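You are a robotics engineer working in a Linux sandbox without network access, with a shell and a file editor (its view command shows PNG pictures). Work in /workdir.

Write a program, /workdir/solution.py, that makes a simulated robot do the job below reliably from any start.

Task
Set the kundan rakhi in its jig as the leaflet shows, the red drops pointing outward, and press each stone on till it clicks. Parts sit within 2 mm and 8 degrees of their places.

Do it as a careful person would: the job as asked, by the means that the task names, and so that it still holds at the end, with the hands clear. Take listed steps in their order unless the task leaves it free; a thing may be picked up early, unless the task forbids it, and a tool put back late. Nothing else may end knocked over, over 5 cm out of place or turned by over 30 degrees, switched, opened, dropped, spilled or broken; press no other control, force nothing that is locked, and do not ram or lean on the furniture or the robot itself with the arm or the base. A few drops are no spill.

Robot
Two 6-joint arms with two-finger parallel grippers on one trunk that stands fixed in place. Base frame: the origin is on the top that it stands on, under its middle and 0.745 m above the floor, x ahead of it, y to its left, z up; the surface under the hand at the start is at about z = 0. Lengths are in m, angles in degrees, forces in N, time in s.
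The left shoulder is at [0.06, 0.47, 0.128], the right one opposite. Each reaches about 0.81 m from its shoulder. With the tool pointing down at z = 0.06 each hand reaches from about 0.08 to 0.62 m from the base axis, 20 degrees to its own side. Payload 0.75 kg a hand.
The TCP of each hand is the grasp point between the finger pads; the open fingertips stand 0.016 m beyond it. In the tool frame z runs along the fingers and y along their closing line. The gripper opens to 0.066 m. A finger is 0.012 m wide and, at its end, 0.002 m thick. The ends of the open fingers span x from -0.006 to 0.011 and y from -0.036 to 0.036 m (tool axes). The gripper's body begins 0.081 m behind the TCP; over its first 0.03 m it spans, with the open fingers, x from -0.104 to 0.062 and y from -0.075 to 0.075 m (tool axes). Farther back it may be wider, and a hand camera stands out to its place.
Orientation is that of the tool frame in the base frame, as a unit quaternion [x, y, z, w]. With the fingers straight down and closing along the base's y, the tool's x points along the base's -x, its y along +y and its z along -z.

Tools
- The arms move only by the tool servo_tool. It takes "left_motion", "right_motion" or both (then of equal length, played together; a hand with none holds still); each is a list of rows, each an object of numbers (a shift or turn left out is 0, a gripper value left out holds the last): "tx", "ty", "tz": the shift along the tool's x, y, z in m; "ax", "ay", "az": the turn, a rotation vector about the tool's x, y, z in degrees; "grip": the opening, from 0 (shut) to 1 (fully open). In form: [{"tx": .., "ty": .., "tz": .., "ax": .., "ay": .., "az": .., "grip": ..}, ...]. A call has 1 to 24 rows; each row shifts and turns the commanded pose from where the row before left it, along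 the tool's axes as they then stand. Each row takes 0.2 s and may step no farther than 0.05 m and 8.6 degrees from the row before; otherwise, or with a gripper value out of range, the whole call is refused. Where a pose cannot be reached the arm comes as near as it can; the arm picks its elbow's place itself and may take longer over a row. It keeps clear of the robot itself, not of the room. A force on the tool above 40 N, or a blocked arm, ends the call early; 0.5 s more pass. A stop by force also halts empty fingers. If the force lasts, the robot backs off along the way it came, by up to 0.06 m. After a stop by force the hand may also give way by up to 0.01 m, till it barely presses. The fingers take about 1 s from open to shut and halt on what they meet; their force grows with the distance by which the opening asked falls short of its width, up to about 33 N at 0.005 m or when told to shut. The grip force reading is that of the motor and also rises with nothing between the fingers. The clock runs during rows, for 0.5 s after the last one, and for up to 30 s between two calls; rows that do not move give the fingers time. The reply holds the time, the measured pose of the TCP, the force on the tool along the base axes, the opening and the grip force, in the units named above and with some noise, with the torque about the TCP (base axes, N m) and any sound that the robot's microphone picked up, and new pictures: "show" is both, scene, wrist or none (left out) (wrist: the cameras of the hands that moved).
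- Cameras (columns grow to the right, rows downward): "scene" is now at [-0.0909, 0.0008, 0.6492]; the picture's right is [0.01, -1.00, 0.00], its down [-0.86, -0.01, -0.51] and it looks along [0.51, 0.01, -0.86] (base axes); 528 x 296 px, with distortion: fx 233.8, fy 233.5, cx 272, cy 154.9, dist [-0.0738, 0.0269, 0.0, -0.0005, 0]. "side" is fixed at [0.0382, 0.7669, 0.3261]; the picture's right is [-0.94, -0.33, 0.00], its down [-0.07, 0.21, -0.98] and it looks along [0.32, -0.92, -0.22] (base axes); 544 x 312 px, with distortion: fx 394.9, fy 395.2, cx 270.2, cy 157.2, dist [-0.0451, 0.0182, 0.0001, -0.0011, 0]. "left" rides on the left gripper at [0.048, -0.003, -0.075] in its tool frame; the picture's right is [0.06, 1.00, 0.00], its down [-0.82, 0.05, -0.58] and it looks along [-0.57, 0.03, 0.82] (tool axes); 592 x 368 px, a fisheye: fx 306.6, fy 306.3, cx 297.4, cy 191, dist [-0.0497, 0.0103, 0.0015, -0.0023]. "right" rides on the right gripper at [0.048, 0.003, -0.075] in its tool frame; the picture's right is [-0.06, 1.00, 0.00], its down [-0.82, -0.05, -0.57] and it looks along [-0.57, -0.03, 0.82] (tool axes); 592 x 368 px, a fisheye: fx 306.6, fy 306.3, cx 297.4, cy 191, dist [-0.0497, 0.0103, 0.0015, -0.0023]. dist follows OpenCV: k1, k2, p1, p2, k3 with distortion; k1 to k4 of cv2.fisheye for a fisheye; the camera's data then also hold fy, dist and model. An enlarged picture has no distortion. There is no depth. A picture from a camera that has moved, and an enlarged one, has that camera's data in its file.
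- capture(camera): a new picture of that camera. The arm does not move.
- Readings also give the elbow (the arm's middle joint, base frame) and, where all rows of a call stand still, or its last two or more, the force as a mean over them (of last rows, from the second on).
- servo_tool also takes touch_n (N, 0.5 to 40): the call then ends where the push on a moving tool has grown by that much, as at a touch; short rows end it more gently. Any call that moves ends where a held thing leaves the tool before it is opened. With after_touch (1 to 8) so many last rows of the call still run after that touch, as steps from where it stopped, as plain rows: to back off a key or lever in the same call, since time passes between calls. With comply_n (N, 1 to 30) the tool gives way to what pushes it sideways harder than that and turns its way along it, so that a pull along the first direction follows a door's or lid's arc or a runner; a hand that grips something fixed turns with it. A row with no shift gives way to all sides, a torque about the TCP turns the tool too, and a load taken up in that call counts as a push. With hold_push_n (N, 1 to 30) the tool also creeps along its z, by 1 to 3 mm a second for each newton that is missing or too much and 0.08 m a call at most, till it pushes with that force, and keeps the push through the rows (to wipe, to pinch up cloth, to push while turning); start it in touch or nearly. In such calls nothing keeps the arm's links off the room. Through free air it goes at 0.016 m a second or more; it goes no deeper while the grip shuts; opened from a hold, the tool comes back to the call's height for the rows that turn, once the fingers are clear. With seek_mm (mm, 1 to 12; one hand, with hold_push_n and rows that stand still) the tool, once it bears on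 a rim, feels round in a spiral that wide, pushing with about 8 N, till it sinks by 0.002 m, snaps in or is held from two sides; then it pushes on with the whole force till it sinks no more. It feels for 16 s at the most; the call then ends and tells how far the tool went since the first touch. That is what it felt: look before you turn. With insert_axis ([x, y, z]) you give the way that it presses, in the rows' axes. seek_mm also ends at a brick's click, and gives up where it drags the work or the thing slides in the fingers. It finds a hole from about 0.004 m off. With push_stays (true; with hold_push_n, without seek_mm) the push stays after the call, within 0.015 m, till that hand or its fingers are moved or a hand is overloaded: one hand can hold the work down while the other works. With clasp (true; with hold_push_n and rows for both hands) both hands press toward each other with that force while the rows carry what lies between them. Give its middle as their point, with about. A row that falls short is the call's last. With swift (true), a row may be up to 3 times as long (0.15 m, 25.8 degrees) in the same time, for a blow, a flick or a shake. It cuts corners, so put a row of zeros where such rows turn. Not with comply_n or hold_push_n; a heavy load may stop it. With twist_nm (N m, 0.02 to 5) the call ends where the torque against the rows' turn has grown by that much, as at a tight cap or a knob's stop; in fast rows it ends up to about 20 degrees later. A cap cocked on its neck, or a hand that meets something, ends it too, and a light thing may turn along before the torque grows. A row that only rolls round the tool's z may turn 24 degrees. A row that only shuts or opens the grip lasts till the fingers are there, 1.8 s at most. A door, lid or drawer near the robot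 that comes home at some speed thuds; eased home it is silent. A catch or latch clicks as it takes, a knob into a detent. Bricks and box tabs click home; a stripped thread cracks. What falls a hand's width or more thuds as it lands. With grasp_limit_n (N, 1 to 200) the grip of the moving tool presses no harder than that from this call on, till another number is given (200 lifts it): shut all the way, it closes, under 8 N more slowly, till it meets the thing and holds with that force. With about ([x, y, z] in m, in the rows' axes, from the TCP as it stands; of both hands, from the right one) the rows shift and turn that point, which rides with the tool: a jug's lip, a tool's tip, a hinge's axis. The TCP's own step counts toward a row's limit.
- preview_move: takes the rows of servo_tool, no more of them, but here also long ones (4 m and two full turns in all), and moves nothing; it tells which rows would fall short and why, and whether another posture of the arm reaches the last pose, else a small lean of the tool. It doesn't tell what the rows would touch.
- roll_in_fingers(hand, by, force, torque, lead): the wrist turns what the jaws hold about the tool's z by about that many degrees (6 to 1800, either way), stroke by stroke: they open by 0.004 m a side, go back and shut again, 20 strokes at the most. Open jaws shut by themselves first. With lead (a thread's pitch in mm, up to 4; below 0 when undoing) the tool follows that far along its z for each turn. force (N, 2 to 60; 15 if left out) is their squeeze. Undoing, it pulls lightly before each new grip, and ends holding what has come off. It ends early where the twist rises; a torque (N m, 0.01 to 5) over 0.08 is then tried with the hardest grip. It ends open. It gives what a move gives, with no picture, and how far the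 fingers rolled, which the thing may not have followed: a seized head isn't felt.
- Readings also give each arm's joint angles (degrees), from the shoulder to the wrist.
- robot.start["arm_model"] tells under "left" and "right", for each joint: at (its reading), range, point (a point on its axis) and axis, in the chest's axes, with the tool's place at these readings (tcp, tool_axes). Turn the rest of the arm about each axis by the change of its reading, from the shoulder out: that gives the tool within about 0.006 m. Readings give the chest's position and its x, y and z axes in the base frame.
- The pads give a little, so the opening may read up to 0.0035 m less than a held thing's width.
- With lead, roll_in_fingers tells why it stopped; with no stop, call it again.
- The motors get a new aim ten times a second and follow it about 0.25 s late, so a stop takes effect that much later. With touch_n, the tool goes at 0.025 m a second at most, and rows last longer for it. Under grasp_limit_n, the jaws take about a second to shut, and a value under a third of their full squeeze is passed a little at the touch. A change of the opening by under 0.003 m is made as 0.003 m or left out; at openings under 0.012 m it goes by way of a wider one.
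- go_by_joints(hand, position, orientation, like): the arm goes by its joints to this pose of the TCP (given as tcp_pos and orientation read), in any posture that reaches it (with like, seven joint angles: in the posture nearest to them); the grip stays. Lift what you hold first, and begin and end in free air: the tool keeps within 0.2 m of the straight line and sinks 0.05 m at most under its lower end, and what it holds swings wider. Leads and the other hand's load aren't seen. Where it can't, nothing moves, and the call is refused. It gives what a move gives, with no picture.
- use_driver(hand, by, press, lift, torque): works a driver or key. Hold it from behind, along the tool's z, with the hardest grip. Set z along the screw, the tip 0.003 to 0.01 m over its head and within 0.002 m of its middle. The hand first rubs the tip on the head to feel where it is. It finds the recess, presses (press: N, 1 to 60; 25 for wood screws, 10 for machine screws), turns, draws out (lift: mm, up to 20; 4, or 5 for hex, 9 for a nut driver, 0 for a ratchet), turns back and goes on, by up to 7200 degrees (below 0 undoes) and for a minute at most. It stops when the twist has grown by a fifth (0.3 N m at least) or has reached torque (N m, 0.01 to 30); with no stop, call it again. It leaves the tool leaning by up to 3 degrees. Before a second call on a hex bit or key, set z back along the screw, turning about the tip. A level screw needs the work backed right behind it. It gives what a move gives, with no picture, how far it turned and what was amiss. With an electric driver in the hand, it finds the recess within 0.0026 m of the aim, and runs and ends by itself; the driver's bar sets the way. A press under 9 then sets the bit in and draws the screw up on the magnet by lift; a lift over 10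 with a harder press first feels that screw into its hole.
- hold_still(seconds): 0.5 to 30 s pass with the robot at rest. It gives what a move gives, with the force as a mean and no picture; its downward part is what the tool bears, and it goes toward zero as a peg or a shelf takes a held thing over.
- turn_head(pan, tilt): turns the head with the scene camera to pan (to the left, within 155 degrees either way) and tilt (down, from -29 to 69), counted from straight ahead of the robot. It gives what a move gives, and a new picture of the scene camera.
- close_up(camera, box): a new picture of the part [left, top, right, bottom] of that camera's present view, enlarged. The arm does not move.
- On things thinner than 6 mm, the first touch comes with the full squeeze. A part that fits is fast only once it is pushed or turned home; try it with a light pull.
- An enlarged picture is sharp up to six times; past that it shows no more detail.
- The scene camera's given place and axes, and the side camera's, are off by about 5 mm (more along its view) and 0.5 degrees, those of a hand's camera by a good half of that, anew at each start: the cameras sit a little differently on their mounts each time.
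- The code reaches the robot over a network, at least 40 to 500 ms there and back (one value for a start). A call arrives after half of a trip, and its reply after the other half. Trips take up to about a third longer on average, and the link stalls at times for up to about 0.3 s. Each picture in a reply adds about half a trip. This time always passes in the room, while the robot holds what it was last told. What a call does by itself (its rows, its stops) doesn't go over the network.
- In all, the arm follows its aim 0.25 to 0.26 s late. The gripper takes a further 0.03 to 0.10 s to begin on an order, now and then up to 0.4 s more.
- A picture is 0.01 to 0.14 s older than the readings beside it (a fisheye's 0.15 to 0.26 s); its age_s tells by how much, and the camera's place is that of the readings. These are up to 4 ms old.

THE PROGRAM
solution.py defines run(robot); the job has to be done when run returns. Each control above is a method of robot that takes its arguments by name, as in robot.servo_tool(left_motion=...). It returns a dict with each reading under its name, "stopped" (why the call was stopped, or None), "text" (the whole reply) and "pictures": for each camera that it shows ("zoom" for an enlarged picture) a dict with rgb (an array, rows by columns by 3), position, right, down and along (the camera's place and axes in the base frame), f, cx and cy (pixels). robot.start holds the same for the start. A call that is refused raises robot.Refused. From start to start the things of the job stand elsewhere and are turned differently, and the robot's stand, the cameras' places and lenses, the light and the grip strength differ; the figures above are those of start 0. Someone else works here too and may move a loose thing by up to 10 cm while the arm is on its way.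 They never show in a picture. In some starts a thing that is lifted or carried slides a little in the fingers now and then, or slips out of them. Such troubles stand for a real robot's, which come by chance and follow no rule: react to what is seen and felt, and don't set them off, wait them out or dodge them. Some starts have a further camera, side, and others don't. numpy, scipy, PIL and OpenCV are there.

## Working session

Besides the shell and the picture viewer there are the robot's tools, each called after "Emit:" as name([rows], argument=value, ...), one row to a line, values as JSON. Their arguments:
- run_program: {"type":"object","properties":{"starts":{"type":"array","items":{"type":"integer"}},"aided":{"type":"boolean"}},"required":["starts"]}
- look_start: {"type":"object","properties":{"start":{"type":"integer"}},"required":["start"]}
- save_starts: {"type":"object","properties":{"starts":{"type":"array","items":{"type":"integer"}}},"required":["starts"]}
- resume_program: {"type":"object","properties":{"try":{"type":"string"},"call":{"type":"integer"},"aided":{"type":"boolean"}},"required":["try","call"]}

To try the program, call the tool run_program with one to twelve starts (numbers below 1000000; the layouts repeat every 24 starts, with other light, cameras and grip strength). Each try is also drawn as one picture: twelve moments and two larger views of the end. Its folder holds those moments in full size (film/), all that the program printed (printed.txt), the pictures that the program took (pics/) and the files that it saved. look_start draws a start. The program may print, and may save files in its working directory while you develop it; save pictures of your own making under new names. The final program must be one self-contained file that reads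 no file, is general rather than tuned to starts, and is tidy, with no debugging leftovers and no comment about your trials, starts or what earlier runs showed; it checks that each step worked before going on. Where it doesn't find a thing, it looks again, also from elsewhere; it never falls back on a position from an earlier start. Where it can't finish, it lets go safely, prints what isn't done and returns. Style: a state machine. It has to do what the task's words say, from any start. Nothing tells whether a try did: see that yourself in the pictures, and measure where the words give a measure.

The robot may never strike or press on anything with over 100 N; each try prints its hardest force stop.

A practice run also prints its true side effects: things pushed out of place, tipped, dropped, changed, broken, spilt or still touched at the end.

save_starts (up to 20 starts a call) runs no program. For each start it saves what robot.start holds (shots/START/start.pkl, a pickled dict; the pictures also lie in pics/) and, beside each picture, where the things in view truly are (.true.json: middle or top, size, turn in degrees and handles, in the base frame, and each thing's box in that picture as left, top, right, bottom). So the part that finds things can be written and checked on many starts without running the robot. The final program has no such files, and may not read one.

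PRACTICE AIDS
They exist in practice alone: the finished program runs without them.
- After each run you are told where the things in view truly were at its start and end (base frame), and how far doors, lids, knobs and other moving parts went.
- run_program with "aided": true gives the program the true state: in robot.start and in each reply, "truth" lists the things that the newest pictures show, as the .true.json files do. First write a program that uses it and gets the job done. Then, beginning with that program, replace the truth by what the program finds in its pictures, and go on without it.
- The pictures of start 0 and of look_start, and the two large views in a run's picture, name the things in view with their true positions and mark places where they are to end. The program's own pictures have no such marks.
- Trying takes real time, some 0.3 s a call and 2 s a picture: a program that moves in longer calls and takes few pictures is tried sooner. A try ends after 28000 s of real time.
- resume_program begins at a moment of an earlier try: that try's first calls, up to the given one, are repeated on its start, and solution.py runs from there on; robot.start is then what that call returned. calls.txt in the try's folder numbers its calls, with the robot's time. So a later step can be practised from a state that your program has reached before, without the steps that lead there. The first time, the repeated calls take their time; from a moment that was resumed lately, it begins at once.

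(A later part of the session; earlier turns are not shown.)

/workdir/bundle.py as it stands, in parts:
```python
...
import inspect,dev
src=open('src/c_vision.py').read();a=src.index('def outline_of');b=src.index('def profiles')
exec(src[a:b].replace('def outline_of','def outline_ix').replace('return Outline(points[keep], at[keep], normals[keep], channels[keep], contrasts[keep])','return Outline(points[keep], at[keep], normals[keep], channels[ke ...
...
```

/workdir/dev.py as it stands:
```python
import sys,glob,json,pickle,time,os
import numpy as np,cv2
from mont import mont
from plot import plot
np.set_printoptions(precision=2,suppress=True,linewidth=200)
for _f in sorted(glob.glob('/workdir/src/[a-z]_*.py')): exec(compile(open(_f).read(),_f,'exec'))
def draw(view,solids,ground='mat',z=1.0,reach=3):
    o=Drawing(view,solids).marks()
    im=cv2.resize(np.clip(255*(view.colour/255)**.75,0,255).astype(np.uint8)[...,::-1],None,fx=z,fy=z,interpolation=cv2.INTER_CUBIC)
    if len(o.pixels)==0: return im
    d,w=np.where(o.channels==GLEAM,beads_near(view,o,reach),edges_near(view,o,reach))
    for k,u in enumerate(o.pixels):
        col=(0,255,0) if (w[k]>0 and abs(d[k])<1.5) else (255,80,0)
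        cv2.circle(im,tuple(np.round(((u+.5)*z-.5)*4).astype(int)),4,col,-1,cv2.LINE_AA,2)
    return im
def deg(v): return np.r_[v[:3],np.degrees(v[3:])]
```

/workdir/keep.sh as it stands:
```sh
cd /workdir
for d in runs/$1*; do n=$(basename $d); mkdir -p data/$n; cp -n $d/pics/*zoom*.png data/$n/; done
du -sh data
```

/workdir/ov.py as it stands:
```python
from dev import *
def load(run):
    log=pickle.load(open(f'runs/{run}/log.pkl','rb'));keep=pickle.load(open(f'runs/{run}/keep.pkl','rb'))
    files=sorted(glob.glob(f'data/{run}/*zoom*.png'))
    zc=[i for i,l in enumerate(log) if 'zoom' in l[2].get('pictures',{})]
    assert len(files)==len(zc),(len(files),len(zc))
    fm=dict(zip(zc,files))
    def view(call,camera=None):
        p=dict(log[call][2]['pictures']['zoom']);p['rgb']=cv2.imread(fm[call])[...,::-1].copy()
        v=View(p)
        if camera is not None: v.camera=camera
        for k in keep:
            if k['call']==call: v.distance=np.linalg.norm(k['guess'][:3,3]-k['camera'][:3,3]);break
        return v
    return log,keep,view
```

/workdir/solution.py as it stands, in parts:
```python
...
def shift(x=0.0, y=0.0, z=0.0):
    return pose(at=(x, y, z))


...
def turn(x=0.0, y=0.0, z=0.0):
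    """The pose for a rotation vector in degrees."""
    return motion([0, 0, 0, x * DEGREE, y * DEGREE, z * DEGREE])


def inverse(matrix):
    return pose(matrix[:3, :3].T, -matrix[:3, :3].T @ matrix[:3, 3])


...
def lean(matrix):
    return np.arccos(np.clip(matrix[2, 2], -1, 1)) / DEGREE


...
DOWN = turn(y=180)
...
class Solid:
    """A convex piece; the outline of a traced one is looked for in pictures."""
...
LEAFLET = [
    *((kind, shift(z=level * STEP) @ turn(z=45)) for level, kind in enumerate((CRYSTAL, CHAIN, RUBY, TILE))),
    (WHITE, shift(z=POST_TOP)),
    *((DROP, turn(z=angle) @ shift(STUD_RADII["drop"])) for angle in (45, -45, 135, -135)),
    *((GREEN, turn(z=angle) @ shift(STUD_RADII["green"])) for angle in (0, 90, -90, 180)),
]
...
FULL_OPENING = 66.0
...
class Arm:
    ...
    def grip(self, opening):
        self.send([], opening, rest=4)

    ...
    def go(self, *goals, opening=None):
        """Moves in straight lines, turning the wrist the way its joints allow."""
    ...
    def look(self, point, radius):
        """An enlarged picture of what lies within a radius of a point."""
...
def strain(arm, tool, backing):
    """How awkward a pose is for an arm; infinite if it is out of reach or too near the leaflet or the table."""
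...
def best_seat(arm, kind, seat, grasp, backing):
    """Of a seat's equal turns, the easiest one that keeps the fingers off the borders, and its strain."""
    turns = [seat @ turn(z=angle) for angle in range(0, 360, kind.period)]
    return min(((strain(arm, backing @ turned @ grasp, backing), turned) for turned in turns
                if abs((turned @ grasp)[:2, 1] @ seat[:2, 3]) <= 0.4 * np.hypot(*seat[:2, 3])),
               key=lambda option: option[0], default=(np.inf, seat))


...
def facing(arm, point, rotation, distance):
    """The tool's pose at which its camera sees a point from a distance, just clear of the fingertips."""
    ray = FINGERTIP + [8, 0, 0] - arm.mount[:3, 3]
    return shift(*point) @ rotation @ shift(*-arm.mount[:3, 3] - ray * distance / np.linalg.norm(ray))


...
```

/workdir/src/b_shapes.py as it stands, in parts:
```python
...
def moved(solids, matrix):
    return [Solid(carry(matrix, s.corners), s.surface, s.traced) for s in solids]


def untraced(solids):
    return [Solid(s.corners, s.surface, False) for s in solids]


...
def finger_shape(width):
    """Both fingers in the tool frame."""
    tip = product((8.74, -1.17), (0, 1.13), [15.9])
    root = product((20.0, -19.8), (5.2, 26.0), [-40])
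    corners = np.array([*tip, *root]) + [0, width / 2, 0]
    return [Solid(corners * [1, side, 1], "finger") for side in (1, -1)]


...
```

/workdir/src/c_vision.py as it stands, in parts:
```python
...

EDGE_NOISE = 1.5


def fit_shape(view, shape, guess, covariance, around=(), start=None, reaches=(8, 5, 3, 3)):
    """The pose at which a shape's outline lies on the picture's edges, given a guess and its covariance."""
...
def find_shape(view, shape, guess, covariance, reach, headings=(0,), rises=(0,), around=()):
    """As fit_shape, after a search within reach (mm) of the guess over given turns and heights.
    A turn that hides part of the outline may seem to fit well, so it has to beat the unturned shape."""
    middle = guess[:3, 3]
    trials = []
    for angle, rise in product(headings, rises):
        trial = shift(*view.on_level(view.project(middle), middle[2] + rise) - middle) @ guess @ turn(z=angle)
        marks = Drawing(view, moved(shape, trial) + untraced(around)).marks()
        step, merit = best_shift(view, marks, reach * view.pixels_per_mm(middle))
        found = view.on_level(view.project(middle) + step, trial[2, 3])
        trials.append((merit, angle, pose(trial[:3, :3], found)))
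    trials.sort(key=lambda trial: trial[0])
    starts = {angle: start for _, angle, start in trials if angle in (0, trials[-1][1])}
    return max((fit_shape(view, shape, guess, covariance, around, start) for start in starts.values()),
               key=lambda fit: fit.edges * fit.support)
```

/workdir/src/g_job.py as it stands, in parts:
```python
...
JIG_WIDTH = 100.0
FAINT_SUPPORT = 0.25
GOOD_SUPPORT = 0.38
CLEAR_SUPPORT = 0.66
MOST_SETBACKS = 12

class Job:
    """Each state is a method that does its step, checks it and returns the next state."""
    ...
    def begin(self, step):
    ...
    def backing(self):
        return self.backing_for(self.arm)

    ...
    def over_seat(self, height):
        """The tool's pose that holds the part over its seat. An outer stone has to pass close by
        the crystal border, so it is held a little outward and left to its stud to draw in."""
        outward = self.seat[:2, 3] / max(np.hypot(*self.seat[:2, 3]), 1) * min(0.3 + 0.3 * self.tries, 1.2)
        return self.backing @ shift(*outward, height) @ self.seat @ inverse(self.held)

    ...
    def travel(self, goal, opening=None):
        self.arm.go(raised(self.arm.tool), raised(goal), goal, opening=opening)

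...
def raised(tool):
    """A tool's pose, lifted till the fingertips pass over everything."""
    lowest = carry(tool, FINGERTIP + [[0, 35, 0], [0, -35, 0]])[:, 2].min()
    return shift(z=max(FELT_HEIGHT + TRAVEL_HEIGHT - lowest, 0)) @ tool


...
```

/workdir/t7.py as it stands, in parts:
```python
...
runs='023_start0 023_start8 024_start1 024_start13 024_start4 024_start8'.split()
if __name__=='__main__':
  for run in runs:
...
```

View /workdir/pics/v1.png

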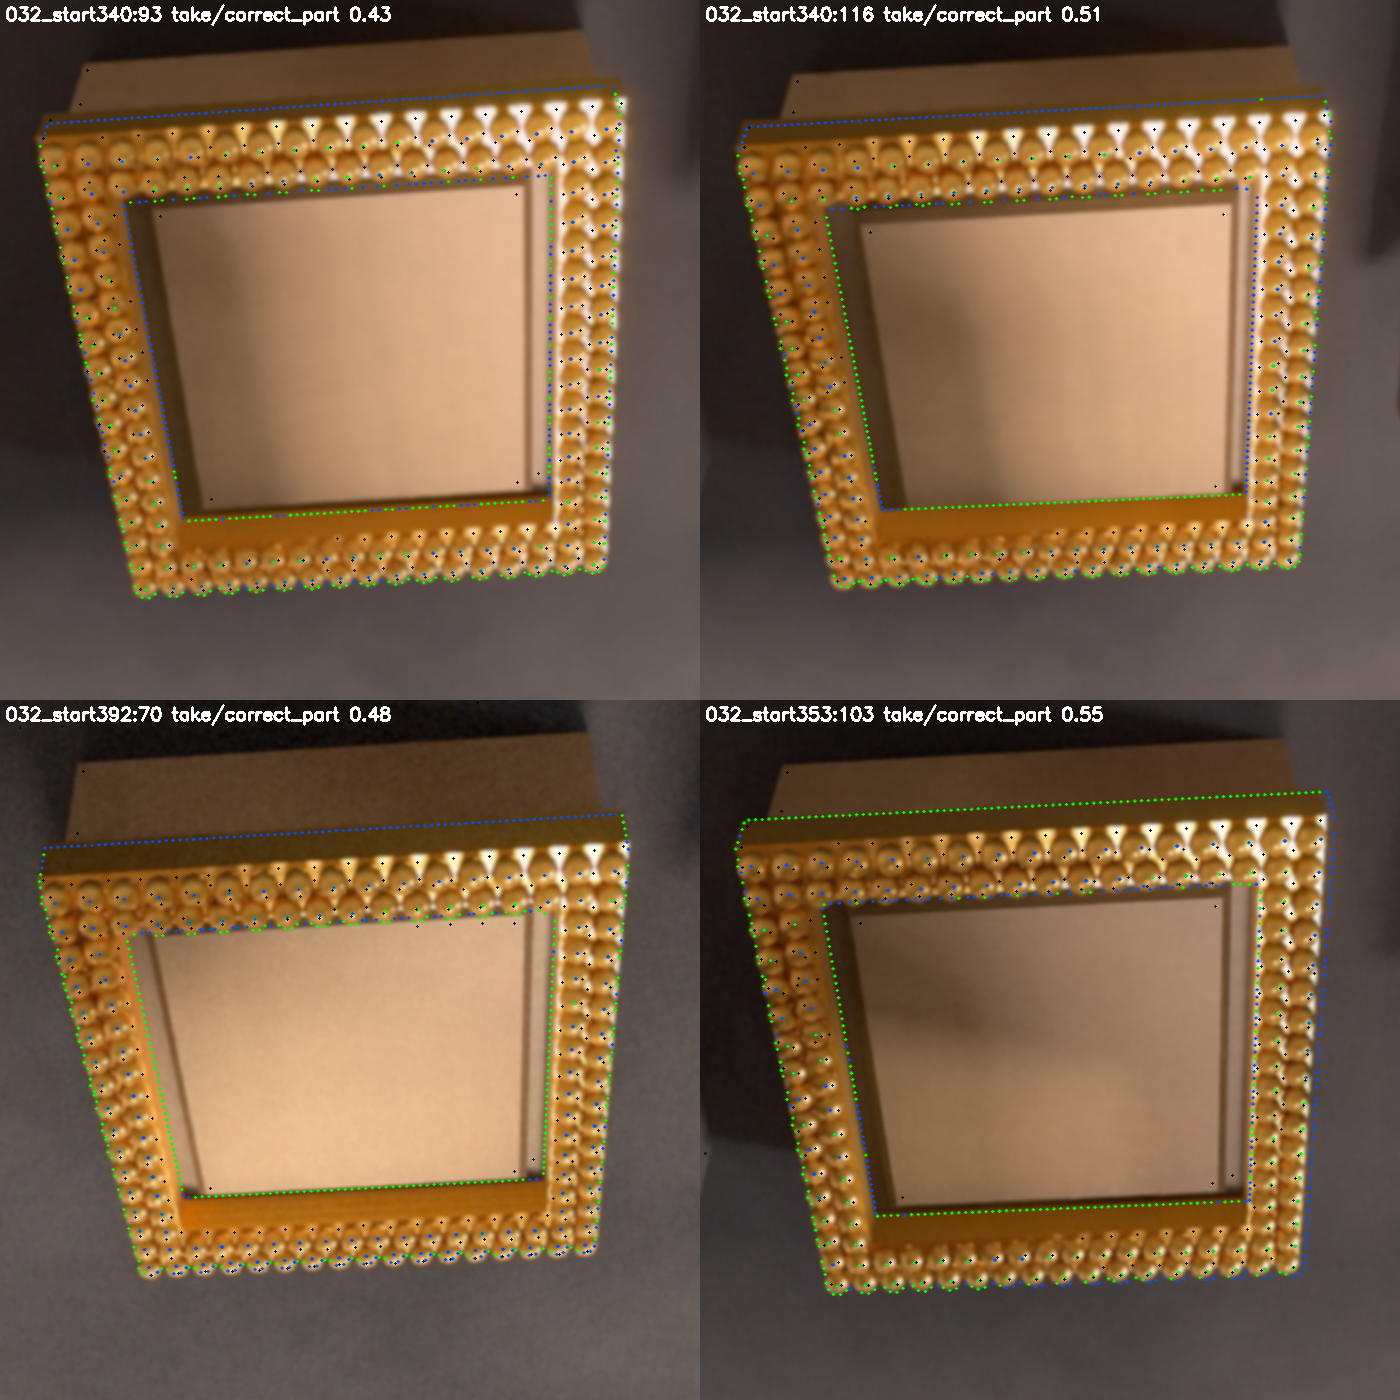

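```bash
cd /workdir && python3 - <<'E'
p='src/c_vision.py';s=open(p).read()
a=s.index('    return max((fit_shape(view, shape, guess')
s=s[:a]+'''    fit = max((fit_shape(view, shape, guess, covariance, around, start) for start in starts.values()),
              key=lambda fit: fit.edges * fit.support)
    if fit.support > CLEAR_SUPPORT or all(solid.surface != "bead" or not solid.traced for solid in shape):
        return fit

    # Against the light, beads do not stand out from the gold between them.
    plain = [Solid(solid.corners, "gold") for solid in shape]
    return max(fit, find_shape(view, plain, guess, covariance, reach, headings, rises, around),
               key=lambda fit: fit.support)
'''
s=s.replace('EDGE_NOISE = 1.5\n','''EDGE_NOISE = 1.5
FAINT_SUPPORT, GOOD_SUPPORT, CLEAR_SUPPORT = 0.25, 0.38, 0.66
''')
open(p,'w').write(s)
p='src/g_job.py';s=open(p).read()
s=s.replace('''FAINT_SUPPORT = 0.25
GOOD_SUPPORT = 0.38
CLEAR_SUPPORT = 0.66
''','')
open(p,'w').write(s)
E
cat > collect.py <<'E'


def _collect():
    original = Job.bring
    def bring(job):
        arm, kind = job.arm, job.kind
        if not hasattr(job, 'seed'):
            job.seed = int(abs(sum(job.robot.start['left_tcp_pos'])) * 1e4 + job.robot.start['pictures']['left']['f'] * 100)
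        first = [0, 1, 1, 2, 2, 3, 3, 4][job.seed % 8]
        if job.step < first: return original(job)
        rng = np.random.default_rng(job.seed + job.step)
        on_jig = job.step == first or first == 4
        arm.go(shift(z=12) @ arm.tool)
        _, job.seat = best_seat(arm, kind, LEAFLET[job.step][1], inverse(job.held), job.backing)
        a, b = raised(arm.tool), raised(job.over_seat(kind.hover + 12))
        L = np.linalg.norm((b - a)[:2, 3])
        r = 1 - rng.uniform(3, 35 + kind.half) / L if on_jig else rng.uniform(5, 12 + 1.3 * kind.half) / L
        goal = shift(*(b - a)[:3, 3] * (r - 1)) @ b if on_jig else shift(*(b - a)[:3, 3] * r) @ a
        p = goal @ job.held
        goal = shift(*p[:3, 3]) @ turn(z=rng.uniform(-15, 15)) @ shift(*-p[:3, 3]) @ goal
        arm.go(a, goal)
        arm.grip(2 * kind.half + 4)
        place = (arm.tool @ job.held)[:3, 3]; place[2] = job.backing[2, 3] - 5; job.held = None
        place[:2] += rng.uniform(-20, 20, 2)
        tool = min((raised(facing(arm, place, turn(z=yaw) @ DOWN @ turn(y=tilt), 150)) for yaw in range(0, 360, 30) for tilt in (0, -15, 15)), key=lambda t: max(strain(arm, t @ shift(y=y), job.backing) for y in (-35, 35)) + (180 - lean(t)) / 10)
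        rec = dict(step=job.step, backing=job.backing, on_jig=on_jig, views=[])
        for y, reach in ((-35, 50), (-35, 12), (35, 12)):
            if len(rec['views']) != 1: job.travel(raised(tool @ shift(y=y)), FULL_OPENING)
            view = arm.look(place, 1.5 * kind.half + 3 + reach)
            truth = job.robot.log[-1][2].get('truth')
            rec['views'].append(dict(call=len(job.robot.log) - 1, camera=view.camera, tool=arm.tool, width=arm.width, place=place.copy(), truth=truth))
            things = truth if isinstance(truth, list) else truth.get('things', [])
            if reach == 50:
                try:
                    key = {'white stone': 'round stone', 'green stone': 'round stone', 'red drop stone': 'drop stone'}.get(kind.name, kind.name)
                    B = [t for l in job.robot.log for t in (l[2].get('truth') or []) if t['name'] == 'rakhi backing'][-1]
                    c = [(np.array(t['middle']) - B['middle']) * 1000 + job.backing[:3, 3] + [0, 0, 4] for t in things if t['name'] == key]
                    place = min(c, key=lambda q: np.linalg.norm(q - place)); rec['true'] = place.copy()
                    print(kind.name, on_jig, place - job.backing[:3, 3])
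                except Exception as e: print('truth', repr(e), str(truth)[:300])
        job.__dict__.setdefault('recs', []).append(rec); pickle.dump(job.recs, open('recs.pkl', 'wb'))
        job.begin(job.step + 1)
        if job.step >= (9 if first == 4 else 4): raise Done
        return job.choose
    Job.bring = bring
_collect()
E
cat src/[a-z]_*.py rec.py collect.py > solution.py && python3 -m py_compile solution.py; ls shots | head -3; python3 -c "
import json,glob;print(str(json.load(open(glob.glob('shots/*/pics/*.true.json')[0])))[:600])"; grep -n "truth" x*.py exp*.py | head -5
```

```text
0
1
10
{'time_s': 0.0, 'things': [{'name': 'crystal border', 'centre': [0.385, 0.195, 0.023], 'size': [0.044, 0.044, 0.005], 'yaw': -90.0, 'tilt': 0, 'foot_top_z': [0.02, 0.025], 'box': [273, 120, 297, 140]}, {'name': 'ball chain border', 'centre': [0.303, 0.27, 0.023], 'size': [0.035, 0.035, 0.005], 'yaw': -90.0, 'tilt': 0, 'foot_top_z': [0.02, 0.025], 'box': [232, 120, 251, 136]}, {'name': 'ruby border', 'centre': [0.385, 0.27, 0.023], 'size': [0.026, 0.026, 0.005], 'yaw': -90.0, 'tilt': 0, 'foot_top_z': [0.02, 0.025], 'box': [259, 108, 274, 119]}, {'name': 'centre tile', 'centre': [0.315, 0.197, 0
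x1.py:9:        s.truth=robot.start['truth']
x1.py:10:        B=np.array([t['centre'] for t in s.truth if t['name']=='rakhi backing'][0])*1e3;B[2]=27
x1.py:100:            c=np.array([t['centre'] for t in s.truth if t['name']==name][k])*1e3;c[2]=20;return shift(*c)
x3.py:9:        s.truth=robot.start['truth']
x3.py:10:        B=np.array([t['centre'] for t in s.truth if t['name']=='rakhi backing'][0])*1e3;B[2]=27
```

```bash
cd /workdir && sed -i "s/\['middle'\]/['centre']/g" collect.py && cat src/[a-z]_*.py rec.py collect.py > solution.py && python3 -m py_compile solution.py
```

```text
(no output)
```

Emit:
run_program(starts=[0,1,2,3,4,5,6,8,9,10,11,13], aided=true)

```text
start 0: the program ran to its end; ended at 216 s after 119 calls; force stops 0; side effects: none; picture: runs/033_start0/film.png
truly, at the start (base frame, m): crystal border middle [0.385, 0.195, 0.023], turned -90.0 degrees; ball chain border middle [0.303, 0.27, 0.023], turned -90.0 degrees; ruby border middle [0.385, 0.27, 0.023], turned -90.0 degrees; centre tile middle [0.315, 0.197, 0.022], turned -90.0 degrees; drop stone middle [0.408, -0.045, 0.024], turned 0.0 degrees; drop stone middle [0.408, -0.125, 0.024], turned 0.0 degrees; drop stone middle [0.364, -0.085, 0.024], turned 0.0 degrees; drop stone middle [0.32, -0.165, 0.024], turned 0.0 degrees; round stone middle [0.405, -0.085, 0.024], turned -90.0 degrees; round stone middle [0.361, -0.165, 0.024], turned -90.0 degrees; round stone middle [0.317, -0.045, 0.024], turned -90.0 degrees; round stone middle [0.317, -0.125, 0.024], turned -90.0 degrees; round stone middle [0.361, -0.125, 0.024], turned -90.0 degrees; rakhi backing middle [0.298, 0.065, 0.034], turned -90.0 degrees; rakhi tie middle [0.255, 0.169, 0.014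]; rakhi board middle [0.323, 0.065, 0.014], turned -90.0 degrees
truly, at the end (base frame, m): crystal border middle [0.298, 0.065, 0.03], turned -135.0 degrees; ball chain border middle [0.3, 0.091, 0.034], turned -153.0 degrees; ruby border middle [0.394, 0.26, 0.019], turned -136.0 degrees; centre tile middle [0.345, 0.21, 0.012], turned 83.0 degrees; drop stone middle [0.408, -0.045, 0.024], turned 0.0 degrees; drop stone middle [0.408, -0.125, 0.024], turned 0.0 degrees; drop stone middle [0.364, -0.085, 0.024], turned 0.0 degrees; drop stone middle [0.32, -0.165, 0.024], turned 0.0 degrees; round stone middle [0.405, -0.085, 0.024], turned -90.0 degrees; round stone middle [0.361, -0.165, 0.024], turned -90.0 degrees; round stone middle [0.317, -0.045, 0.024], turned -90.0 degrees; round stone middle [0.317, -0.125, 0.024], turned -90.0 degrees; round stone middle [0.361, -0.125, 0.024], turned -90.0 degrees; rakhi tie middle [0.255, 0.169, 0.014]; rakhi backing middle [0.298, 0.065, 0.034], turned -90.0 degrees; rakhi board middle [0.323, 0.065, 0.014], turned -90.0 degrees
ball chain border True [ 2. 26.  4.]
ruby border False [ 96. 195. -11.]
centre tile False [ 47. 145. -18.]

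start 1: the program ran to its end; ended at 264 s after 185 calls; force stops 0; side effects: none; picture: runs/033_start1/film.png
truly, at the start (base frame, m): crystal border middle [0.385, 0.145, 0.023], turned -90.0 degrees; ball chain border middle [0.303, 0.22, 0.023], turned -90.0 degrees; ruby border middle [0.385, 0.22, 0.023], turned -90.0 degrees; centre tile middle [0.315, 0.147, 0.022], turned -90.0 degrees; drop stone middle [0.408, -0.095, 0.024], turned 0.0 degrees; drop stone middle [0.408, -0.175, 0.024], turned 0.0 degrees; drop stone middle [0.364, -0.135, 0.024], turned 0.0 degrees; drop stone middle [0.32, -0.215, 0.024], turned 0.0 degrees; round stone middle [0.405, -0.135, 0.024], turned -90.0 degrees; round stone middle [0.361, -0.215, 0.024], turned -90.0 degrees; round stone middle [0.317, -0.095, 0.024], turned -90.0 degrees; round stone middle [0.317, -0.175, 0.024], turned -90.0 degrees; round stone middle [0.361, -0.175, 0.024], turned -90.0 degrees; rakhi backing middle [0.298, 0.015, 0.034], turned -90.0 degrees; rakhi tie middle [0.255, 0.119, 0.014]; rakhi board middle [0.323, 0.015, 0.014], turned -90.0 degrees
truly, at the end (base frame, m): crystal border middle [0.298, 0.015, 0.03], turned -45.0 degrees; ball chain border middle [0.3, 0.018, 0.035], turned -52.0 degrees; ruby border middle [0.346, 0.2, 0.013], turned -90.0 degrees; centre tile middle [0.314, 0.125, 0.012], turned -99.0 degrees; drop stone middle [0.408, -0.095, 0.024], turned 0.0 degrees; drop stone middle [0.408, -0.175, 0.024], turned 0.0 degrees; drop stone middle [0.364, -0.135, 0.024], turned 0.0 degrees; drop stone middle [0.32, -0.215, 0.024], turned 0.0 degrees; round stone middle [0.405, -0.135, 0.024], turned -90.0 degrees; round stone middle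 [0.361, -0.215, 0.024], turned -90.0 degrees; round stone middle [0.317, -0.095, 0.024], turned -90.0 degrees; round stone middle [0.317, -0.175, 0.024], turned -90.0 degrees; round stone middle [0.361, -0.175, 0.024], turned -90.0 degrees; rakhi tie middle [0.256, 0.119, 0.014]; rakhi backing middle [0.298, 0.015, 0.034], turned -90.0 degrees; rakhi board middle [0.323, 0.015, 0.014], turned -90.0 degrees
ball chain border True [2. 3. 5.]
ruby border False [ 48. 185. -17.]
centre tile False [ 16. 110. -18.]

start 2: the program ran to its end; ended at 190 s after 144 calls; force stops 0; side effects: none; picture: runs/033_start2/film.png
truly, at the start (base frame, m): crystal border middle [0.385, 0.195, 0.023], turned -90.0 degrees; ball chain border middle [0.303, 0.27, 0.023], turned -90.0 degrees; ruby border middle [0.385, 0.27, 0.023], turned -90.0 degrees; centre tile middle [0.315, 0.197, 0.022], turned -90.0 degrees; drop stone middle [0.408, -0.045, 0.024], turned 0.0 degrees; drop stone middle [0.408, -0.125, 0.024], turned 0.0 degrees; drop stone middle [0.364, -0.085, 0.024], turned 0.0 degrees; drop stone middle [0.32, -0.165, 0.024], turned 0.0 degrees; round stone middle [0.405, -0.085, 0.024], turned -90.0 degrees; round stone middle [0.361, -0.165, 0.024], turned -90.0 degrees; round stone middle [0.317, -0.045, 0.024], turned -90.0 degrees; round stone middle [0.317, -0.125, 0.024], turned -90.0 degrees; round stone middle [0.361, -0.125, 0.024], turned -90.0 degrees; rakhi backing middle [0.298, 0.065, 0.034], turned -90.0 degrees; rakhi tie middle [0.255, 0.169, 0.014]; rakhi board middle [0.323, 0.065, 0.014], turned -90.0 degrees
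truly, at the end (base frame, m): crystal border middle [0.298, 0.066, 0.03], turned -135.0 degrees; ball chain border middle [0.298, 0.065, 0.033], turned -135.0 degrees; ruby border middle [0.299, 0.066, 0.036], turned -135.0 degrees; centre tile middle [0.299, 0.08, 0.04], turned -121.0 degrees; drop stone middle [0.408, -0.045, 0.024], turned 0.0 degrees; drop stone middle [0.408, -0.125, 0.024], turned 0.0 degrees; drop stone middle [0.364, -0.085, 0.024], turned 0.0 degrees; drop stone middle [0.32, -0.165, 0.024], turned 0.0 degrees; round stone middle [0.405, -0.085, 0.024], turned -90.0 degrees; round stone middle [0.361, -0.165, 0.024], turned -90.0 degrees; round stone middle [0.317, -0.045, 0.024], turned -90.0 degrees; round stone middle [0.317, -0.125, 0.024], turned -90.0 degrees; round stone middle [0.361, -0.125, 0.024], turned -90.0 degrees; rakhi backing middle [0.298, 0.065, 0.034], turned -90.0 degrees; rakhi board middle [0.323, 0.065, 0.014], turned -90.0 degrees; rakhi tie middle [0.255, 0.169, 0.014]
centre tile True [ 1. 15. 10.]

start 3: the program ran to its end; ended at 218 s after 159 calls; force stops 0; side effects: none; picture: runs/033_start3/film.png
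truly, at the start (base frame, m): crystal border middle [0.385, 0.195, 0.023], turned -90.0 degrees; ball chain border middle [0.303, 0.27, 0.023], turned -90.0 degrees; ruby border middle [0.385, 0.27, 0.023], turned -90.0 degrees; centre tile middle [0.315, 0.197, 0.022], turned -90.0 degrees; drop stone middle [0.408, -0.045, 0.024], turned 0.0 degrees; drop stone middle [0.408, -0.125, 0.024], turned 0.0 degrees; drop stone middle [0.364, -0.085, 0.024], turned 0.0 degrees; drop stone middle [0.32, -0.165, 0.024], turned 0.0 degrees; round stone middle [0.405, -0.085, 0.024], turned -90.0 degrees; round stone middle [0.361, -0.165, 0.024], turned -90.0 degrees; round stone middle [0.317, -0.045, 0.024], turned -90.0 degrees; round stone middle [0.317, -0.125, 0.024], turned -90.0 degrees; round stone middle [0.361, -0.125, 0.024], turned -90.0 degrees; rakhi backing middle [0.298, 0.065, 0.034], turned -90.0 degrees; rakhi tie middle [0.255, 0.169, 0.014]; rakhi board middle [0.323, 0.065, 0.014], turned -90.0 degrees
truly, at the end (base frame, m): crystal border middle [0.298, 0.065, 0.03], turned -135.0 degrees; ball chain border middle [0.298, 0.064, 0.033], turned -135.0 degrees; ruby border middle [0.298, 0.065, 0.036], turned -135.0 degrees; centre tile middle [0.284, 0.078, 0.036], turned -76.0 degrees; drop stone middle [0.408, -0.045, 0.024], turned 0.0 degrees; drop stone middle [0.408, -0.125, 0.024], turned 0.0 degrees; drop stone middle [0.364, -0.085, 0.024], turned 0.0 degrees; drop stone middle [0.32, -0.165, 0.024], turned 0.0 degrees; round stone middle [0.405, -0.085, 0.024], turned -90.0 degrees; round stone middle [0.361, -0.165, 0.024], turned -90.0 degrees; round stone middle [0.317, -0.045, 0.024], turned -90.0 degrees; round stone middle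 [0.317, -0.125, 0.024], turned -90.0 degrees; round stone middle [0.361, -0.125, 0.024], turned -90.0 degrees; rakhi backing middle [0.298, 0.065, 0.034], turned -90.0 degrees; rakhi board middle [0.323, 0.065, 0.014], turned -90.0 degrees; rakhi tie middle [0.255, 0.169, 0.014]
centre tile True [-14.  13.   6.]

start 4: the program ran to its end; ended at 230 s after 140 calls; force stops 0; side effects: none; picture: runs/033_start4/film.png
truly, at the start (base frame, m): crystal border middle [0.335, -0.005, 0.023], turned -90.0 degrees; ball chain border middle [0.253, 0.07, 0.023], turned -90.0 degrees; ruby border middle [0.335, 0.07, 0.023], turned -90.0 degrees; centre tile middle [0.265, -0.003, 0.022], turned -90.0 degrees; drop stone middle [0.358, -0.245, 0.024], turned 0.0 degrees; drop stone middle [0.358, -0.325, 0.024], turned 0.0 degrees; drop stone middle [0.314, -0.285, 0.024], turned 0.0 degrees; drop stone middle [0.27, -0.365, 0.024], turned 0.0 degrees; round stone middle [0.355, -0.285, 0.024], turned -90.0 degrees; round stone middle [0.311, -0.365, 0.024], turned -90.0 degrees; round stone middle [0.267, -0.245, 0.024], turned -90.0 degrees; round stone middle [0.267, -0.325, 0.024], turned -90.0 degrees; round stone middle [0.311, -0.325, 0.024], turned -90.0 degrees; rakhi tie middle [0.208, -0.237, 0.014]; rakhi backing middle [0.248, -0.135, 0.034], turned -90.0 degrees; orange t-shirt middle [0.271, 0.304, 0.032], its own corners (two of the hem, then the upper outer ends) [[0.192, 0.3, 0.001], [0.264, 0.308, 0.001], [0.32, 0.206, 0.001], [0.216, 0.381, 0.001]], the middle of its top edge [0.355, 0.282, 0.005], 20% lying open
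truly, at the end (base frame, m): crystal border middle [0.248, -0.135, 0.03], turned -135.0 degrees; ball chain border middle [0.25, -0.074, 0.022], turned -128.0 degrees; ruby border middle [0.332, 0.053, 0.019], turned -92.0 degrees; centre tile middle [0.193, -0.032, 0.014], turned 84.0 degrees; rakhi tie middle [0.206, -0.031, 0.013]; rakhi backing middle [0.248, -0.135, 0.034], turned -90.0 degrees; rakhi board middle [0.273, -0.135, 0.014], turned -90.0 degrees; rakhi tie middle [0.208, -0.237, 0.014]; orange t-shirt middle [0.271, 0.304, 0.032], its own corners (two of the hem, then the upper outer ends) [[0.192, 0.3, 0.001], [0.264, 0.308, 0.001], [0.32, 0.206, 0.001], [0.216, 0.381, 0.001]], the middle of its top edge [0.355, 0.282, 0.005], 20% lying open; rakhi leaflet middle [0.516, -0.068, 0.133], turned -89.0 degrees
ball chain border True [ 2. 61. -8.]
ruby border False [ 85. 188. -11.]
centre tile False [-55. 103. -16.]

start 5: the program ran to its end; ended at 189 s after 131 calls; force stops 0; side effects: none; picture: runs/033_start5/film.png
truly, at the start (base frame, m): crystal border middle [0.385, 0.095, 0.023], turned -90.0 degrees; ball chain border middle [0.303, 0.17, 0.023], turned -90.0 degrees; ruby border middle [0.385, 0.17, 0.023], turned -90.0 degrees; centre tile middle [0.315, 0.097, 0.022], turned -90.0 degrees; drop stone middle [0.408, -0.145, 0.024], turned 0.0 degrees; drop stone middle [0.408, -0.225, 0.024], turned 0.0 degrees; drop stone middle [0.364, -0.185, 0.024], turned 0.0 degrees; drop stone middle [0.32, -0.265, 0.024], turned 0.0 degrees; round stone middle [0.405, -0.185, 0.024], turned -90.0 degrees; round stone middle [0.361, -0.265, 0.024], turned -90.0 degrees; round stone middle [0.317, -0.145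, 0.024], turned -90.0 degrees; round stone middle [0.317, -0.225, 0.024], turned -90.0 degrees; round stone middle [0.361, -0.225, 0.024], turned -90.0 degrees; rakhi tie middle [0.255, 0.069, 0.014]; rakhi backing middle [0.298, -0.035, 0.034], turned -90.0 degrees; rakhi board middle [0.323, -0.035, 0.014], turned -90.0 degrees
truly, at the end (base frame, m): crystal border middle [0.298, -0.035, 0.03], turned -45.0 degrees; ball chain border middle [0.298, 0.022, 0.023], turned -43.0 degrees; ruby border middle [0.376, 0.15, 0.018], turned -90.0 degrees; centre tile middle [0.317, 0.079, 0.012], turned -76.0 degrees; drop stone middle [0.408, -0.145, 0.024], turned 0.0 degrees; drop stone middle [0.408, -0.225, 0.024], turned 0.0 degrees; drop stone middle [0.364, -0.185, 0.024], turned 0.0 degrees; drop stone middle [0.32, -0.265, 0.024], turned 0.0 degrees; round stone middle [0.405, -0.185, 0.024], turned -90.0 degrees; round stone middle [0.361, -0.265, 0.024], turned -90.0 degrees; round stone middle [0.317, -0.145, 0.024], turned -90.0 degrees; round stone middle [0.317, -0.225, 0.024], turned -90.0 degrees; round stone middle [0.361, -0.225, 0.024], turned -90.0 degrees; rakhi tie middle [0.256, 0.069, 0.013]; rakhi board middle [0.323, -0.035, 0.014], turned -90.0 degrees; rakhi backing middle [0.298, -0.035, 0.034], turned -90.0 degrees
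ball chain border True [ 0. 57. -7.]
ruby border False [ 78. 185. -12.]
centre tile False [ 19. 114. -18.]

start 6: the program ran to its end; ended at 197 s after 131 calls; force stops 0; side effects: none; picture: runs/033_start6/film.png
truly, at the start (base frame, m): crystal border middle [0.385, 0.095, 0.023], turned -90.0 degrees; ball chain border middle [0.303, 0.17, 0.023], turned -90.0 degrees; ruby border middle [0.385, 0.17, 0.023], turned -90.0 degrees; centre tile middle [0.315, 0.097, 0.022], turned -90.0 degrees; drop stone middle [0.408, -0.145, 0.024], turned 0.0 degrees; drop stone middle [0.408, -0.225, 0.024], turned 0.0 degrees; drop stone middle [0.364, -0.185, 0.024], turned 0.0 degrees; drop stone middle [0.32, -0.265, 0.024], turned 0.0 degrees; round stone middle [0.405, -0.185, 0.024], turned -90.0 degrees; round stone middle [0.361, -0.265, 0.024], turned -90.0 degrees; round stone middle [0.317, -0.145, 0.024], turned -90.0 degrees; round stone middle [0.317, -0.225, 0.024], turned -90.0 degrees; round stone middle [0.361, -0.225, 0.024], turned -90.0 degrees; rakhi tie middle [0.255, 0.069, 0.014]; rakhi backing middle [0.298, -0.035, 0.034], turned -90.0 degrees; rakhi board middle [0.323, -0.035, 0.014], turned -90.0 degrees
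truly, at the end (base frame, m): crystal border middle [0.298, -0.035, 0.03], turned -45.0 degrees; ball chain border middle [0.297, 0.016, 0.025], turned -64.0 degrees; ruby border middle [0.376, 0.151, 0.019], turned -90.0 degrees; centre tile middle [0.312, 0.077, 0.012], turned -97.0 degrees; drop stone middle [0.408, -0.145, 0.024], turned 0.0 degrees; drop stone middle [0.408, -0.225, 0.024], turned 0.0 degrees; drop stone middle [0.364, -0.185, 0.024], turned 0.0 degrees; drop stone middle [0.32, -0.265, 0.024], turned 0.0 degrees; round stone middle [0.405, -0.185, 0.024], turned -90.0 degrees; round stone middle [0.361, -0.265, 0.024], turned -90.0 degrees; round stone middle [0.317, -0.145, 0.024], turned -90.0 degrees; round stone middle [0.317, -0.225, 0.024], turned -90.0 degrees; round stone middle [0.361, -0.225, 0.024], turned -90.0 degrees; rakhi tie middle [0.256, 0.069, 0.013]; rakhi board middle [0.323, -0.035, 0.014], turned -90.0 degrees; rakhi backing middle [0.298, -0.034, 0.034], turned -90.0 degrees
ball chain border True [-1. 50. -5.]
ruby border False [ 78. 185. -11.]
centre tile False [ 14. 111. -18.]

start 8: the program ran to its end; ended at 223 s after 167 calls; force stops 0; side effects: none; picture: runs/033_start8/film.png
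truly, at the start (base frame, m): crystal border middle [0.435, -0.005, 0.023], turned -90.0 degrees; ball chain border middle [0.353, 0.07, 0.023], turned -90.0 degrees; ruby border middle [0.435, 0.07, 0.023], turned -90.0 degrees; centre tile middle [0.365, -0.003, 0.022], turned -90.0 degrees; drop stone middle [0.458, -0.325, 0.024], turned 0.0 degrees; drop stone middle [0.414, -0.285, 0.024], turned 0.0 degrees; drop stone middle [0.37, -0.365, 0.024], turned 0.0 degrees; round stone middle [0.455, -0.285, 0.024], turned -90.0 degrees; round stone middle [0.411, -0.365, 0.024], turned -90.0 degrees; round stone middle [0.367, -0.245, 0.024], turned -90.0 degrees; round stone middle [0.367, -0.325, 0.024], turned -90.0 degrees; round stone middle [0.411, -0.325, 0.024], turned -90.0 degrees; orange t-shirt middle [0.371, 0.305, 0.032], its own corners (two of the hem, then the upper outer ends) [[0.292, 0.3, 0.001], [0.364, 0.308, 0.001], [0.42, 0.206, 0.001], [0.316, 0.381, 0.001]], the middle of its top edge [0.455, 0.282, 0.005], 20% lying open; rakhi tie middle [0.308, -0.237, 0.014]; rakhi backing middle [0.348, -0.135, 0.034], turned -90.0 degrees; rakhi board middle [0.373, -0.135, 0.014], turned -90.0 degrees
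truly, at the end (base frame, m): crystal border middle [0.348, -0.135, 0.03], turned -135.0 degrees; ball chain border middle [0.348, -0.135, 0.033], turned -135.0 degrees; ruby border middle [0.347, -0.135, 0.036], turned 45.0 degrees; centre tile middle [0.36, -0.119, 0.036], turned -123.0 degrees; drop stone middle [0.458, -0.245, 0.024], turned 0.0 degrees; drop stone middle [0.414, -0.285, 0.024], turned 0.0 degrees; round stone middle [0.455, -0.285, 0.024], turned -90.0 degrees; round stone middle [0.367, -0.245, 0.024], turned -90.0 degrees; rakhi backing middle [0.348, -0.135, 0.034], turned -90.0 degrees; rakhi board middle [0.373, -0.135, 0.014], turned -90.0 degrees; rakhi tie middle [0.305, -0.031, 0.014]; rakhi tie middle [0.308, -0.237, 0.014]; orange t-shirt middle [0.371, 0.305, 0.032], its own corners (two of the hem, then the upper outer ends) [[0.292, 0.3, 0.001], [0.364, 0.308, 0.001], [0.42, 0.206, 0.001], [0.316, 0.381, 0.001]], the middle of its top edge [0.455, 0.282, 0.005], 20% lying open; rakhi leaflet middle [0.645, -0.096, 0.133], turned -89.0 degrees
centre tile True [12. 16.  6.]

start 9: the program ran to its end; ended at 203 s after 137 calls; force stops 0; side effects: none; picture: runs/033_start9/film.png
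truly, at the start (base frame, m): crystal border middle [0.385, 0.145, 0.023], turned -90.0 degrees; ball chain border middle [0.303, 0.22, 0.023], turned -90.0 degrees; ruby border middle [0.385, 0.22, 0.023], turned -90.0 degrees; centre tile middle [0.315, 0.147, 0.022], turned -90.0 degrees; drop stone middle [0.408, -0.095, 0.024], turned 0.0 degrees; drop stone middle [0.408, -0.175, 0.024], turned 0.0 degrees; drop stone middle [0.364, -0.135, 0.024], turned 0.0 degrees; drop stone middle [0.32, -0.215, 0.024], turned 0.0 degrees; round stone middle [0.405, -0.135, 0.024], turned -90.0 degrees; round stone middle [0.361, -0.215, 0.024], turned -90.0 degrees; round stone middle [0.317, -0.095, 0.024], turned -90.0 degrees; round stone middle [0.317, -0.175, 0.024], turned -90.0 degrees; round stone middle [0.361, -0.175, 0.024], turned -90.0 degrees; rakhi backing middle [0.298, 0.015, 0.034], turned -90.0 degrees; rakhi tie middle [0.255, 0.119, 0.014]; rakhi board middle [0.323, 0.015, 0.014], turned -90.0 degrees
truly, at the end (base frame, m): crystal border middle [0.298, 0.015, 0.03], turned -45.0 degrees; ball chain border middle [0.298, 0.016, 0.033], turned -45.0 degrees; ruby border middle [0.342, 0.074, 0.013], turned 43.0 degrees; centre tile middle [0.287, 0.143, 0.012], turned 110.0 degrees; drop stone middle [0.408, -0.095, 0.024], turned 0.0 degrees; drop stone middle [0.408, -0.175, 0.024], turned 0.0 degrees; drop stone middle [0.364, -0.135, 0.024], turned 0.0 degrees; drop stone middle [0.32, -0.215, 0.024], turned 0.0 degrees; round stone middle [0.405, -0.135, 0.024], turned -90.0 degrees; round stone middle [0.361, -0.215, 0.024], turned -90.0 degrees; round stone middle [0.317, -0.095, 0.024], turned -90.0 degrees; round stone middle [0.317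, -0.175, 0.024], turned -90.0 degrees; round stone middle [0.361, -0.175, 0.024], turned -90.0 degrees; rakhi tie middle [0.256, 0.119, 0.014]; rakhi backing middle [0.298, 0.015, 0.034], turned -90.0 degrees; rakhi board middle [0.323, 0.015, 0.014], turned -90.0 degrees
ruby border True [ 44.  59. -17.]
centre tile False [-11. 128. -18.]

start 10: the program ran to its end; ended at 221 s after 159 calls; force stops 0; side effects: none; picture: runs/033_start10/film.png
truly, at the start (base frame, m): crystal border middle [0.435, 0.145, 0.023], turned -90.0 degrees; ball chain border middle [0.353, 0.22, 0.023], turned -90.0 degrees; ruby border middle [0.435, 0.22, 0.023], turned -90.0 degrees; centre tile middle [0.365, 0.147, 0.022], turned -90.0 degrees; drop stone middle [0.458, -0.095, 0.024], turned 0.0 degrees; drop stone middle [0.458, -0.175, 0.024], turned 0.0 degrees; drop stone middle [0.414, -0.135, 0.024], turned 0.0 degrees; drop stone middle [0.37, -0.215, 0.024], turned 0.0 degrees; round stone middle [0.455, -0.135, 0.024], turned -90.0 degrees; round stone middle [0.411, -0.215, 0.024], turned -90.0 degrees; round stone middle [0.367, -0.095, 0.024], turned -90.0 degrees; round stone middle [0.367, -0.175, 0.024], turned -90.0 degrees; round stone middle [0.411, -0.175, 0.024], turned -90.0 degrees; rakhi tie middle [0.305, 0.119, 0.014]; rakhi backing middle [0.348, 0.015, 0.034], turned -90.0 degrees; rakhi board middle [0.373, 0.015, 0.014], turned -90.0 degrees
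truly, at the end (base frame, m): crystal border middle [0.347, 0.016, 0.03], turned -135.0 degrees; ball chain border middle [0.347, 0.015, 0.033], turned -135.0 degrees; ruby border middle [0.348, 0.016, 0.036], turned -135.0 degrees; centre tile middle [0.354, 0.052, 0.031], turned -41.0 degrees; drop stone middle [0.458, -0.095, 0.024], turned 0.0 degrees; drop stone middle [0.458, -0.175, 0.024], turned 0.0 degrees; drop stone middle [0.414, -0.135, 0.024], turned 0.0 degrees; drop stone middle [0.37, -0.215, 0.024], turned 0.0 degrees; round stone middle [0.455, -0.135, 0.024], turned -90.0 degrees; round stone middle [0.411, -0.215, 0.024], turned -90.0 degrees; round stone middle [0.367, -0.095, 0.024], turned -90.0 degrees; round stone middle [0.367, -0.175, 0.024], turned -90.0 degrees; round stone middle [0.411, -0.175, 0.024], turned -90.0 degrees; rakhi backing middle [0.348, 0.015, 0.034], turned -90.0 degrees; rakhi board middle [0.373, 0.015, 0.014], turned -90.0 degrees; rakhi tie middle [0.305, 0.119, 0.014]
centre tile True [ 6. 37.  1.]

start 11: the program ran to its end; ended at 242 s after 160 calls; force stops 0; side effects: none; picture: runs/033_start11/film.png
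truly, at the start (base frame, m): crystal border middle [0.435, 0.095, 0.023], turned -90.0 degrees; ball chain border middle [0.353, 0.17, 0.023], turned -90.0 degrees; ruby border middle [0.435, 0.17, 0.023], turned -90.0 degrees; centre tile middle [0.365, 0.097, 0.022], turned -90.0 degrees; drop stone middle [0.458, -0.145, 0.024], turned 0.0 degrees; drop stone middle [0.458, -0.225, 0.024], turned 0.0 degrees; drop stone middle [0.414, -0.185, 0.024], turned 0.0 degrees; drop stone middle [0.37, -0.265, 0.024], turned 0.0 degrees; round stone middle [0.455, -0.185, 0.024], turned -90.0 degrees; round stone middle [0.411, -0.265, 0.024], turned -90.0 degrees; round stone middle [0.367, -0.145, 0.024], turned -90.0 degrees; round stone middle [0.367, -0.225, 0.024], turned -90.0 degrees; round stone middle [0.411, -0.225, 0.024], turned -90.0 degrees; rakhi backing middle [0.348, -0.035, 0.034], turned -90.0 degrees; rakhi tie middle [0.305, 0.069, 0.014]; rakhi board middle [0.373, -0.035, 0.014], turned -90.0 degrees
truly, at the end (base frame, m): crystal border middle [0.348, -0.035, 0.03], turned -45.0 degrees; ball chain border middle [0.348, -0.035, 0.033], turned -45.0 degrees; ruby border middle [0.348, -0.035, 0.036], turned -135.0 degrees; centre tile middle [0.369, 0.042, 0.012], turned 121.0 degrees; drop stone middle [0.458, -0.145, 0.024], turned 0.0 degrees; drop stone middle [0.458, -0.225, 0.024], turned 0.0 degrees; drop stone middle [0.414, -0.185, 0.024], turned 0.0 degrees; drop stone middle [0.37, -0.265, 0.024], turned 0.0 degrees; round stone middle [0.455, -0.185, 0.024], turned -90.0 degrees; round stone middle [0.411, -0.265, 0.024], turned -90.0 degrees; round stone middle [0.367, -0.145, 0.024], turned -90.0 degrees; round stone middle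 [0.367, -0.225, 0.024], turned -90.0 degrees; round stone middle [0.411, -0.225, 0.024], turned -90.0 degrees; rakhi backing middle [0.348, -0.035, 0.034], turned -90.0 degrees; rakhi board middle [0.373, -0.035, 0.014], turned -90.0 degrees; rakhi tie middle [0.305, 0.069, 0.014]
centre tile True [ 21.  77. -18.]

start 13: the program ran to its end; ended at 272 s after 185 calls; force stops 0; side effects: none; picture: runs/033_start13/film.png
truly, at the start (base frame, m): crystal border middle [0.435, -0.005, 0.023], turned -90.0 degrees; ball chain border middle [0.353, 0.07, 0.023], turned -90.0 degrees; ruby border middle [0.435, 0.07, 0.023], turned -90.0 degrees; centre tile middle [0.365, -0.003, 0.022], turned -90.0 degrees; drop stone middle [0.458, -0.245, 0.024], turned 0.0 degrees; drop stone middle [0.458, -0.325, 0.024], turned 0.0 degrees; drop stone middle [0.414, -0.285, 0.024], turned 0.0 degrees; drop stone middle [0.37, -0.365, 0.024], turned 0.0 degrees; round stone middle [0.455, -0.285, 0.024], turned -90.0 degrees; round stone middle [0.411, -0.365, 0.024], turned -90.0 degrees; round stone middle [0.367, -0.245, 0.024], turned -90.0 degrees; round stone middle [0.367, -0.325, 0.024], turned -90.0 degrees; round stone middle [0.411, -0.325, 0.024], turned -90.0 degrees; rakhi tie middle [0.305, -0.031, 0.014]; rakhi backing middle [0.348, -0.135, 0.034], turned -90.0 degrees; rakhi board middle [0.373, -0.135, 0.014], turned -90.0 degrees
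truly, at the end (base frame, m): crystal border middle [0.347, -0.135, 0.03], turned -135.0 degrees; ball chain border middle [0.348, -0.135, 0.033], turned -135.0 degrees; ruby border middle [0.348, -0.135, 0.036], turned 45.0 degrees; centre tile middle [0.377, -0.062, 0.012], turned -75.0 degrees; drop stone middle [0.458, -0.245, 0.024], turned 0.0 degrees; drop stone middle [0.458, -0.325, 0.024], turned 0.0 degrees; drop stone middle [0.414, -0.285, 0.024], turned 0.0 degrees; drop stone middle [0.37, -0.365, 0.024], turned 0.0 degrees; round stone middle [0.411, -0.365, 0.024], turned -90.0 degrees; round stone middle [0.367, -0.245, 0.024], turned -90.0 degrees; round stone middle [0.367, -0.325, 0.024], turned -90.0 degrees; round stone middle [0.411, -0.325, 0.024], turned -90.0 degrees; rakhi backing middle [0.348, -0.135, 0.034], turned -90.0 degrees; rakhi tie middle [0.305, -0.031, 0.014]; rakhi board middle [0.373, -0.135, 0.014], turned -90.0 degrees; rakhi tie middle [0.308, -0.238, 0.014]
centre tile True [ 29.  73. -18.]
```

```bash
cd /workdir && sh keep.sh 033 && cat > lost.py <<'E'
from ov import *
KEY={'white stone': 'round stone', 'green stone': 'round stone', 'red drop stone': 'drop stone'}
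def cases(*prefixes):
    for p in prefixes:
        for run in sorted(glob.glob(f'runs/{p}*')):
            run=run[5:]
            if not os.path.exists(f'runs/{run}/recs.pkl'): continue
            log,keep,view=load(run)
            for r in pickle.load(open(f'runs/{run}/recs.pkl','rb')):
                kind=LEAFLET[r['step']][0];r['kind']=kind;r['name']=f"{run[:3]}_{run[9:]}:{r['step']}"
                B=[t for l in log for t in (l[2].get('truth') or []) if t['name']=='rakhi backing'][-1]
                c=[t for v in r['views'] for t in v['truth'] if t['name']==KEY.get(kind.name,kind.name)]
                r['t']=min(c,key=lambda t:np.linalg.norm((np.array(t['centre'])-B['centre'])*1000+r['backing'][:3,3]+[0,0,4]-r['true']))
                def get(i,r=r,view=view):
                    w=r['views'][i];v=view(w['call'],w['camera']);v.distance=np.linalg.norm(w['place']-w['camera'][:3,3]);return v,moved(finger_shape(w['width']),w['tool']),w['place']
                r['get']=get
                r['built']=[s for kk,se in LEAFLET[:r['step'] if r['on_jig'] else 0][:4] for s in moved(untraced(kk.shape),r['backing']@se)]
                yield r
if __name__=='__main__':
    ims=[]
    for r in cases(*sys.argv[1:]):
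        v,_,_=r['get'](2);im=cv2.resize(v.colour[...,::-1].astype(np.uint8),(230,230),interpolation=cv2.INTER_AREA)
        cv2.putText(im,f"{r['name']} tilt {r['t']['tilt']}",(3,14),0,.5,(255,255,255),1);ims.append(im)
    while len(ims)%6: ims.append(ims[0]*0)
    cv2.imwrite('pics/lost.png',np.vstack([np.hstack(ims[i:i+6]) for i in range(0,len(ims),6)]))
E
python3 lost.py 033
```

```text
905M	data
```

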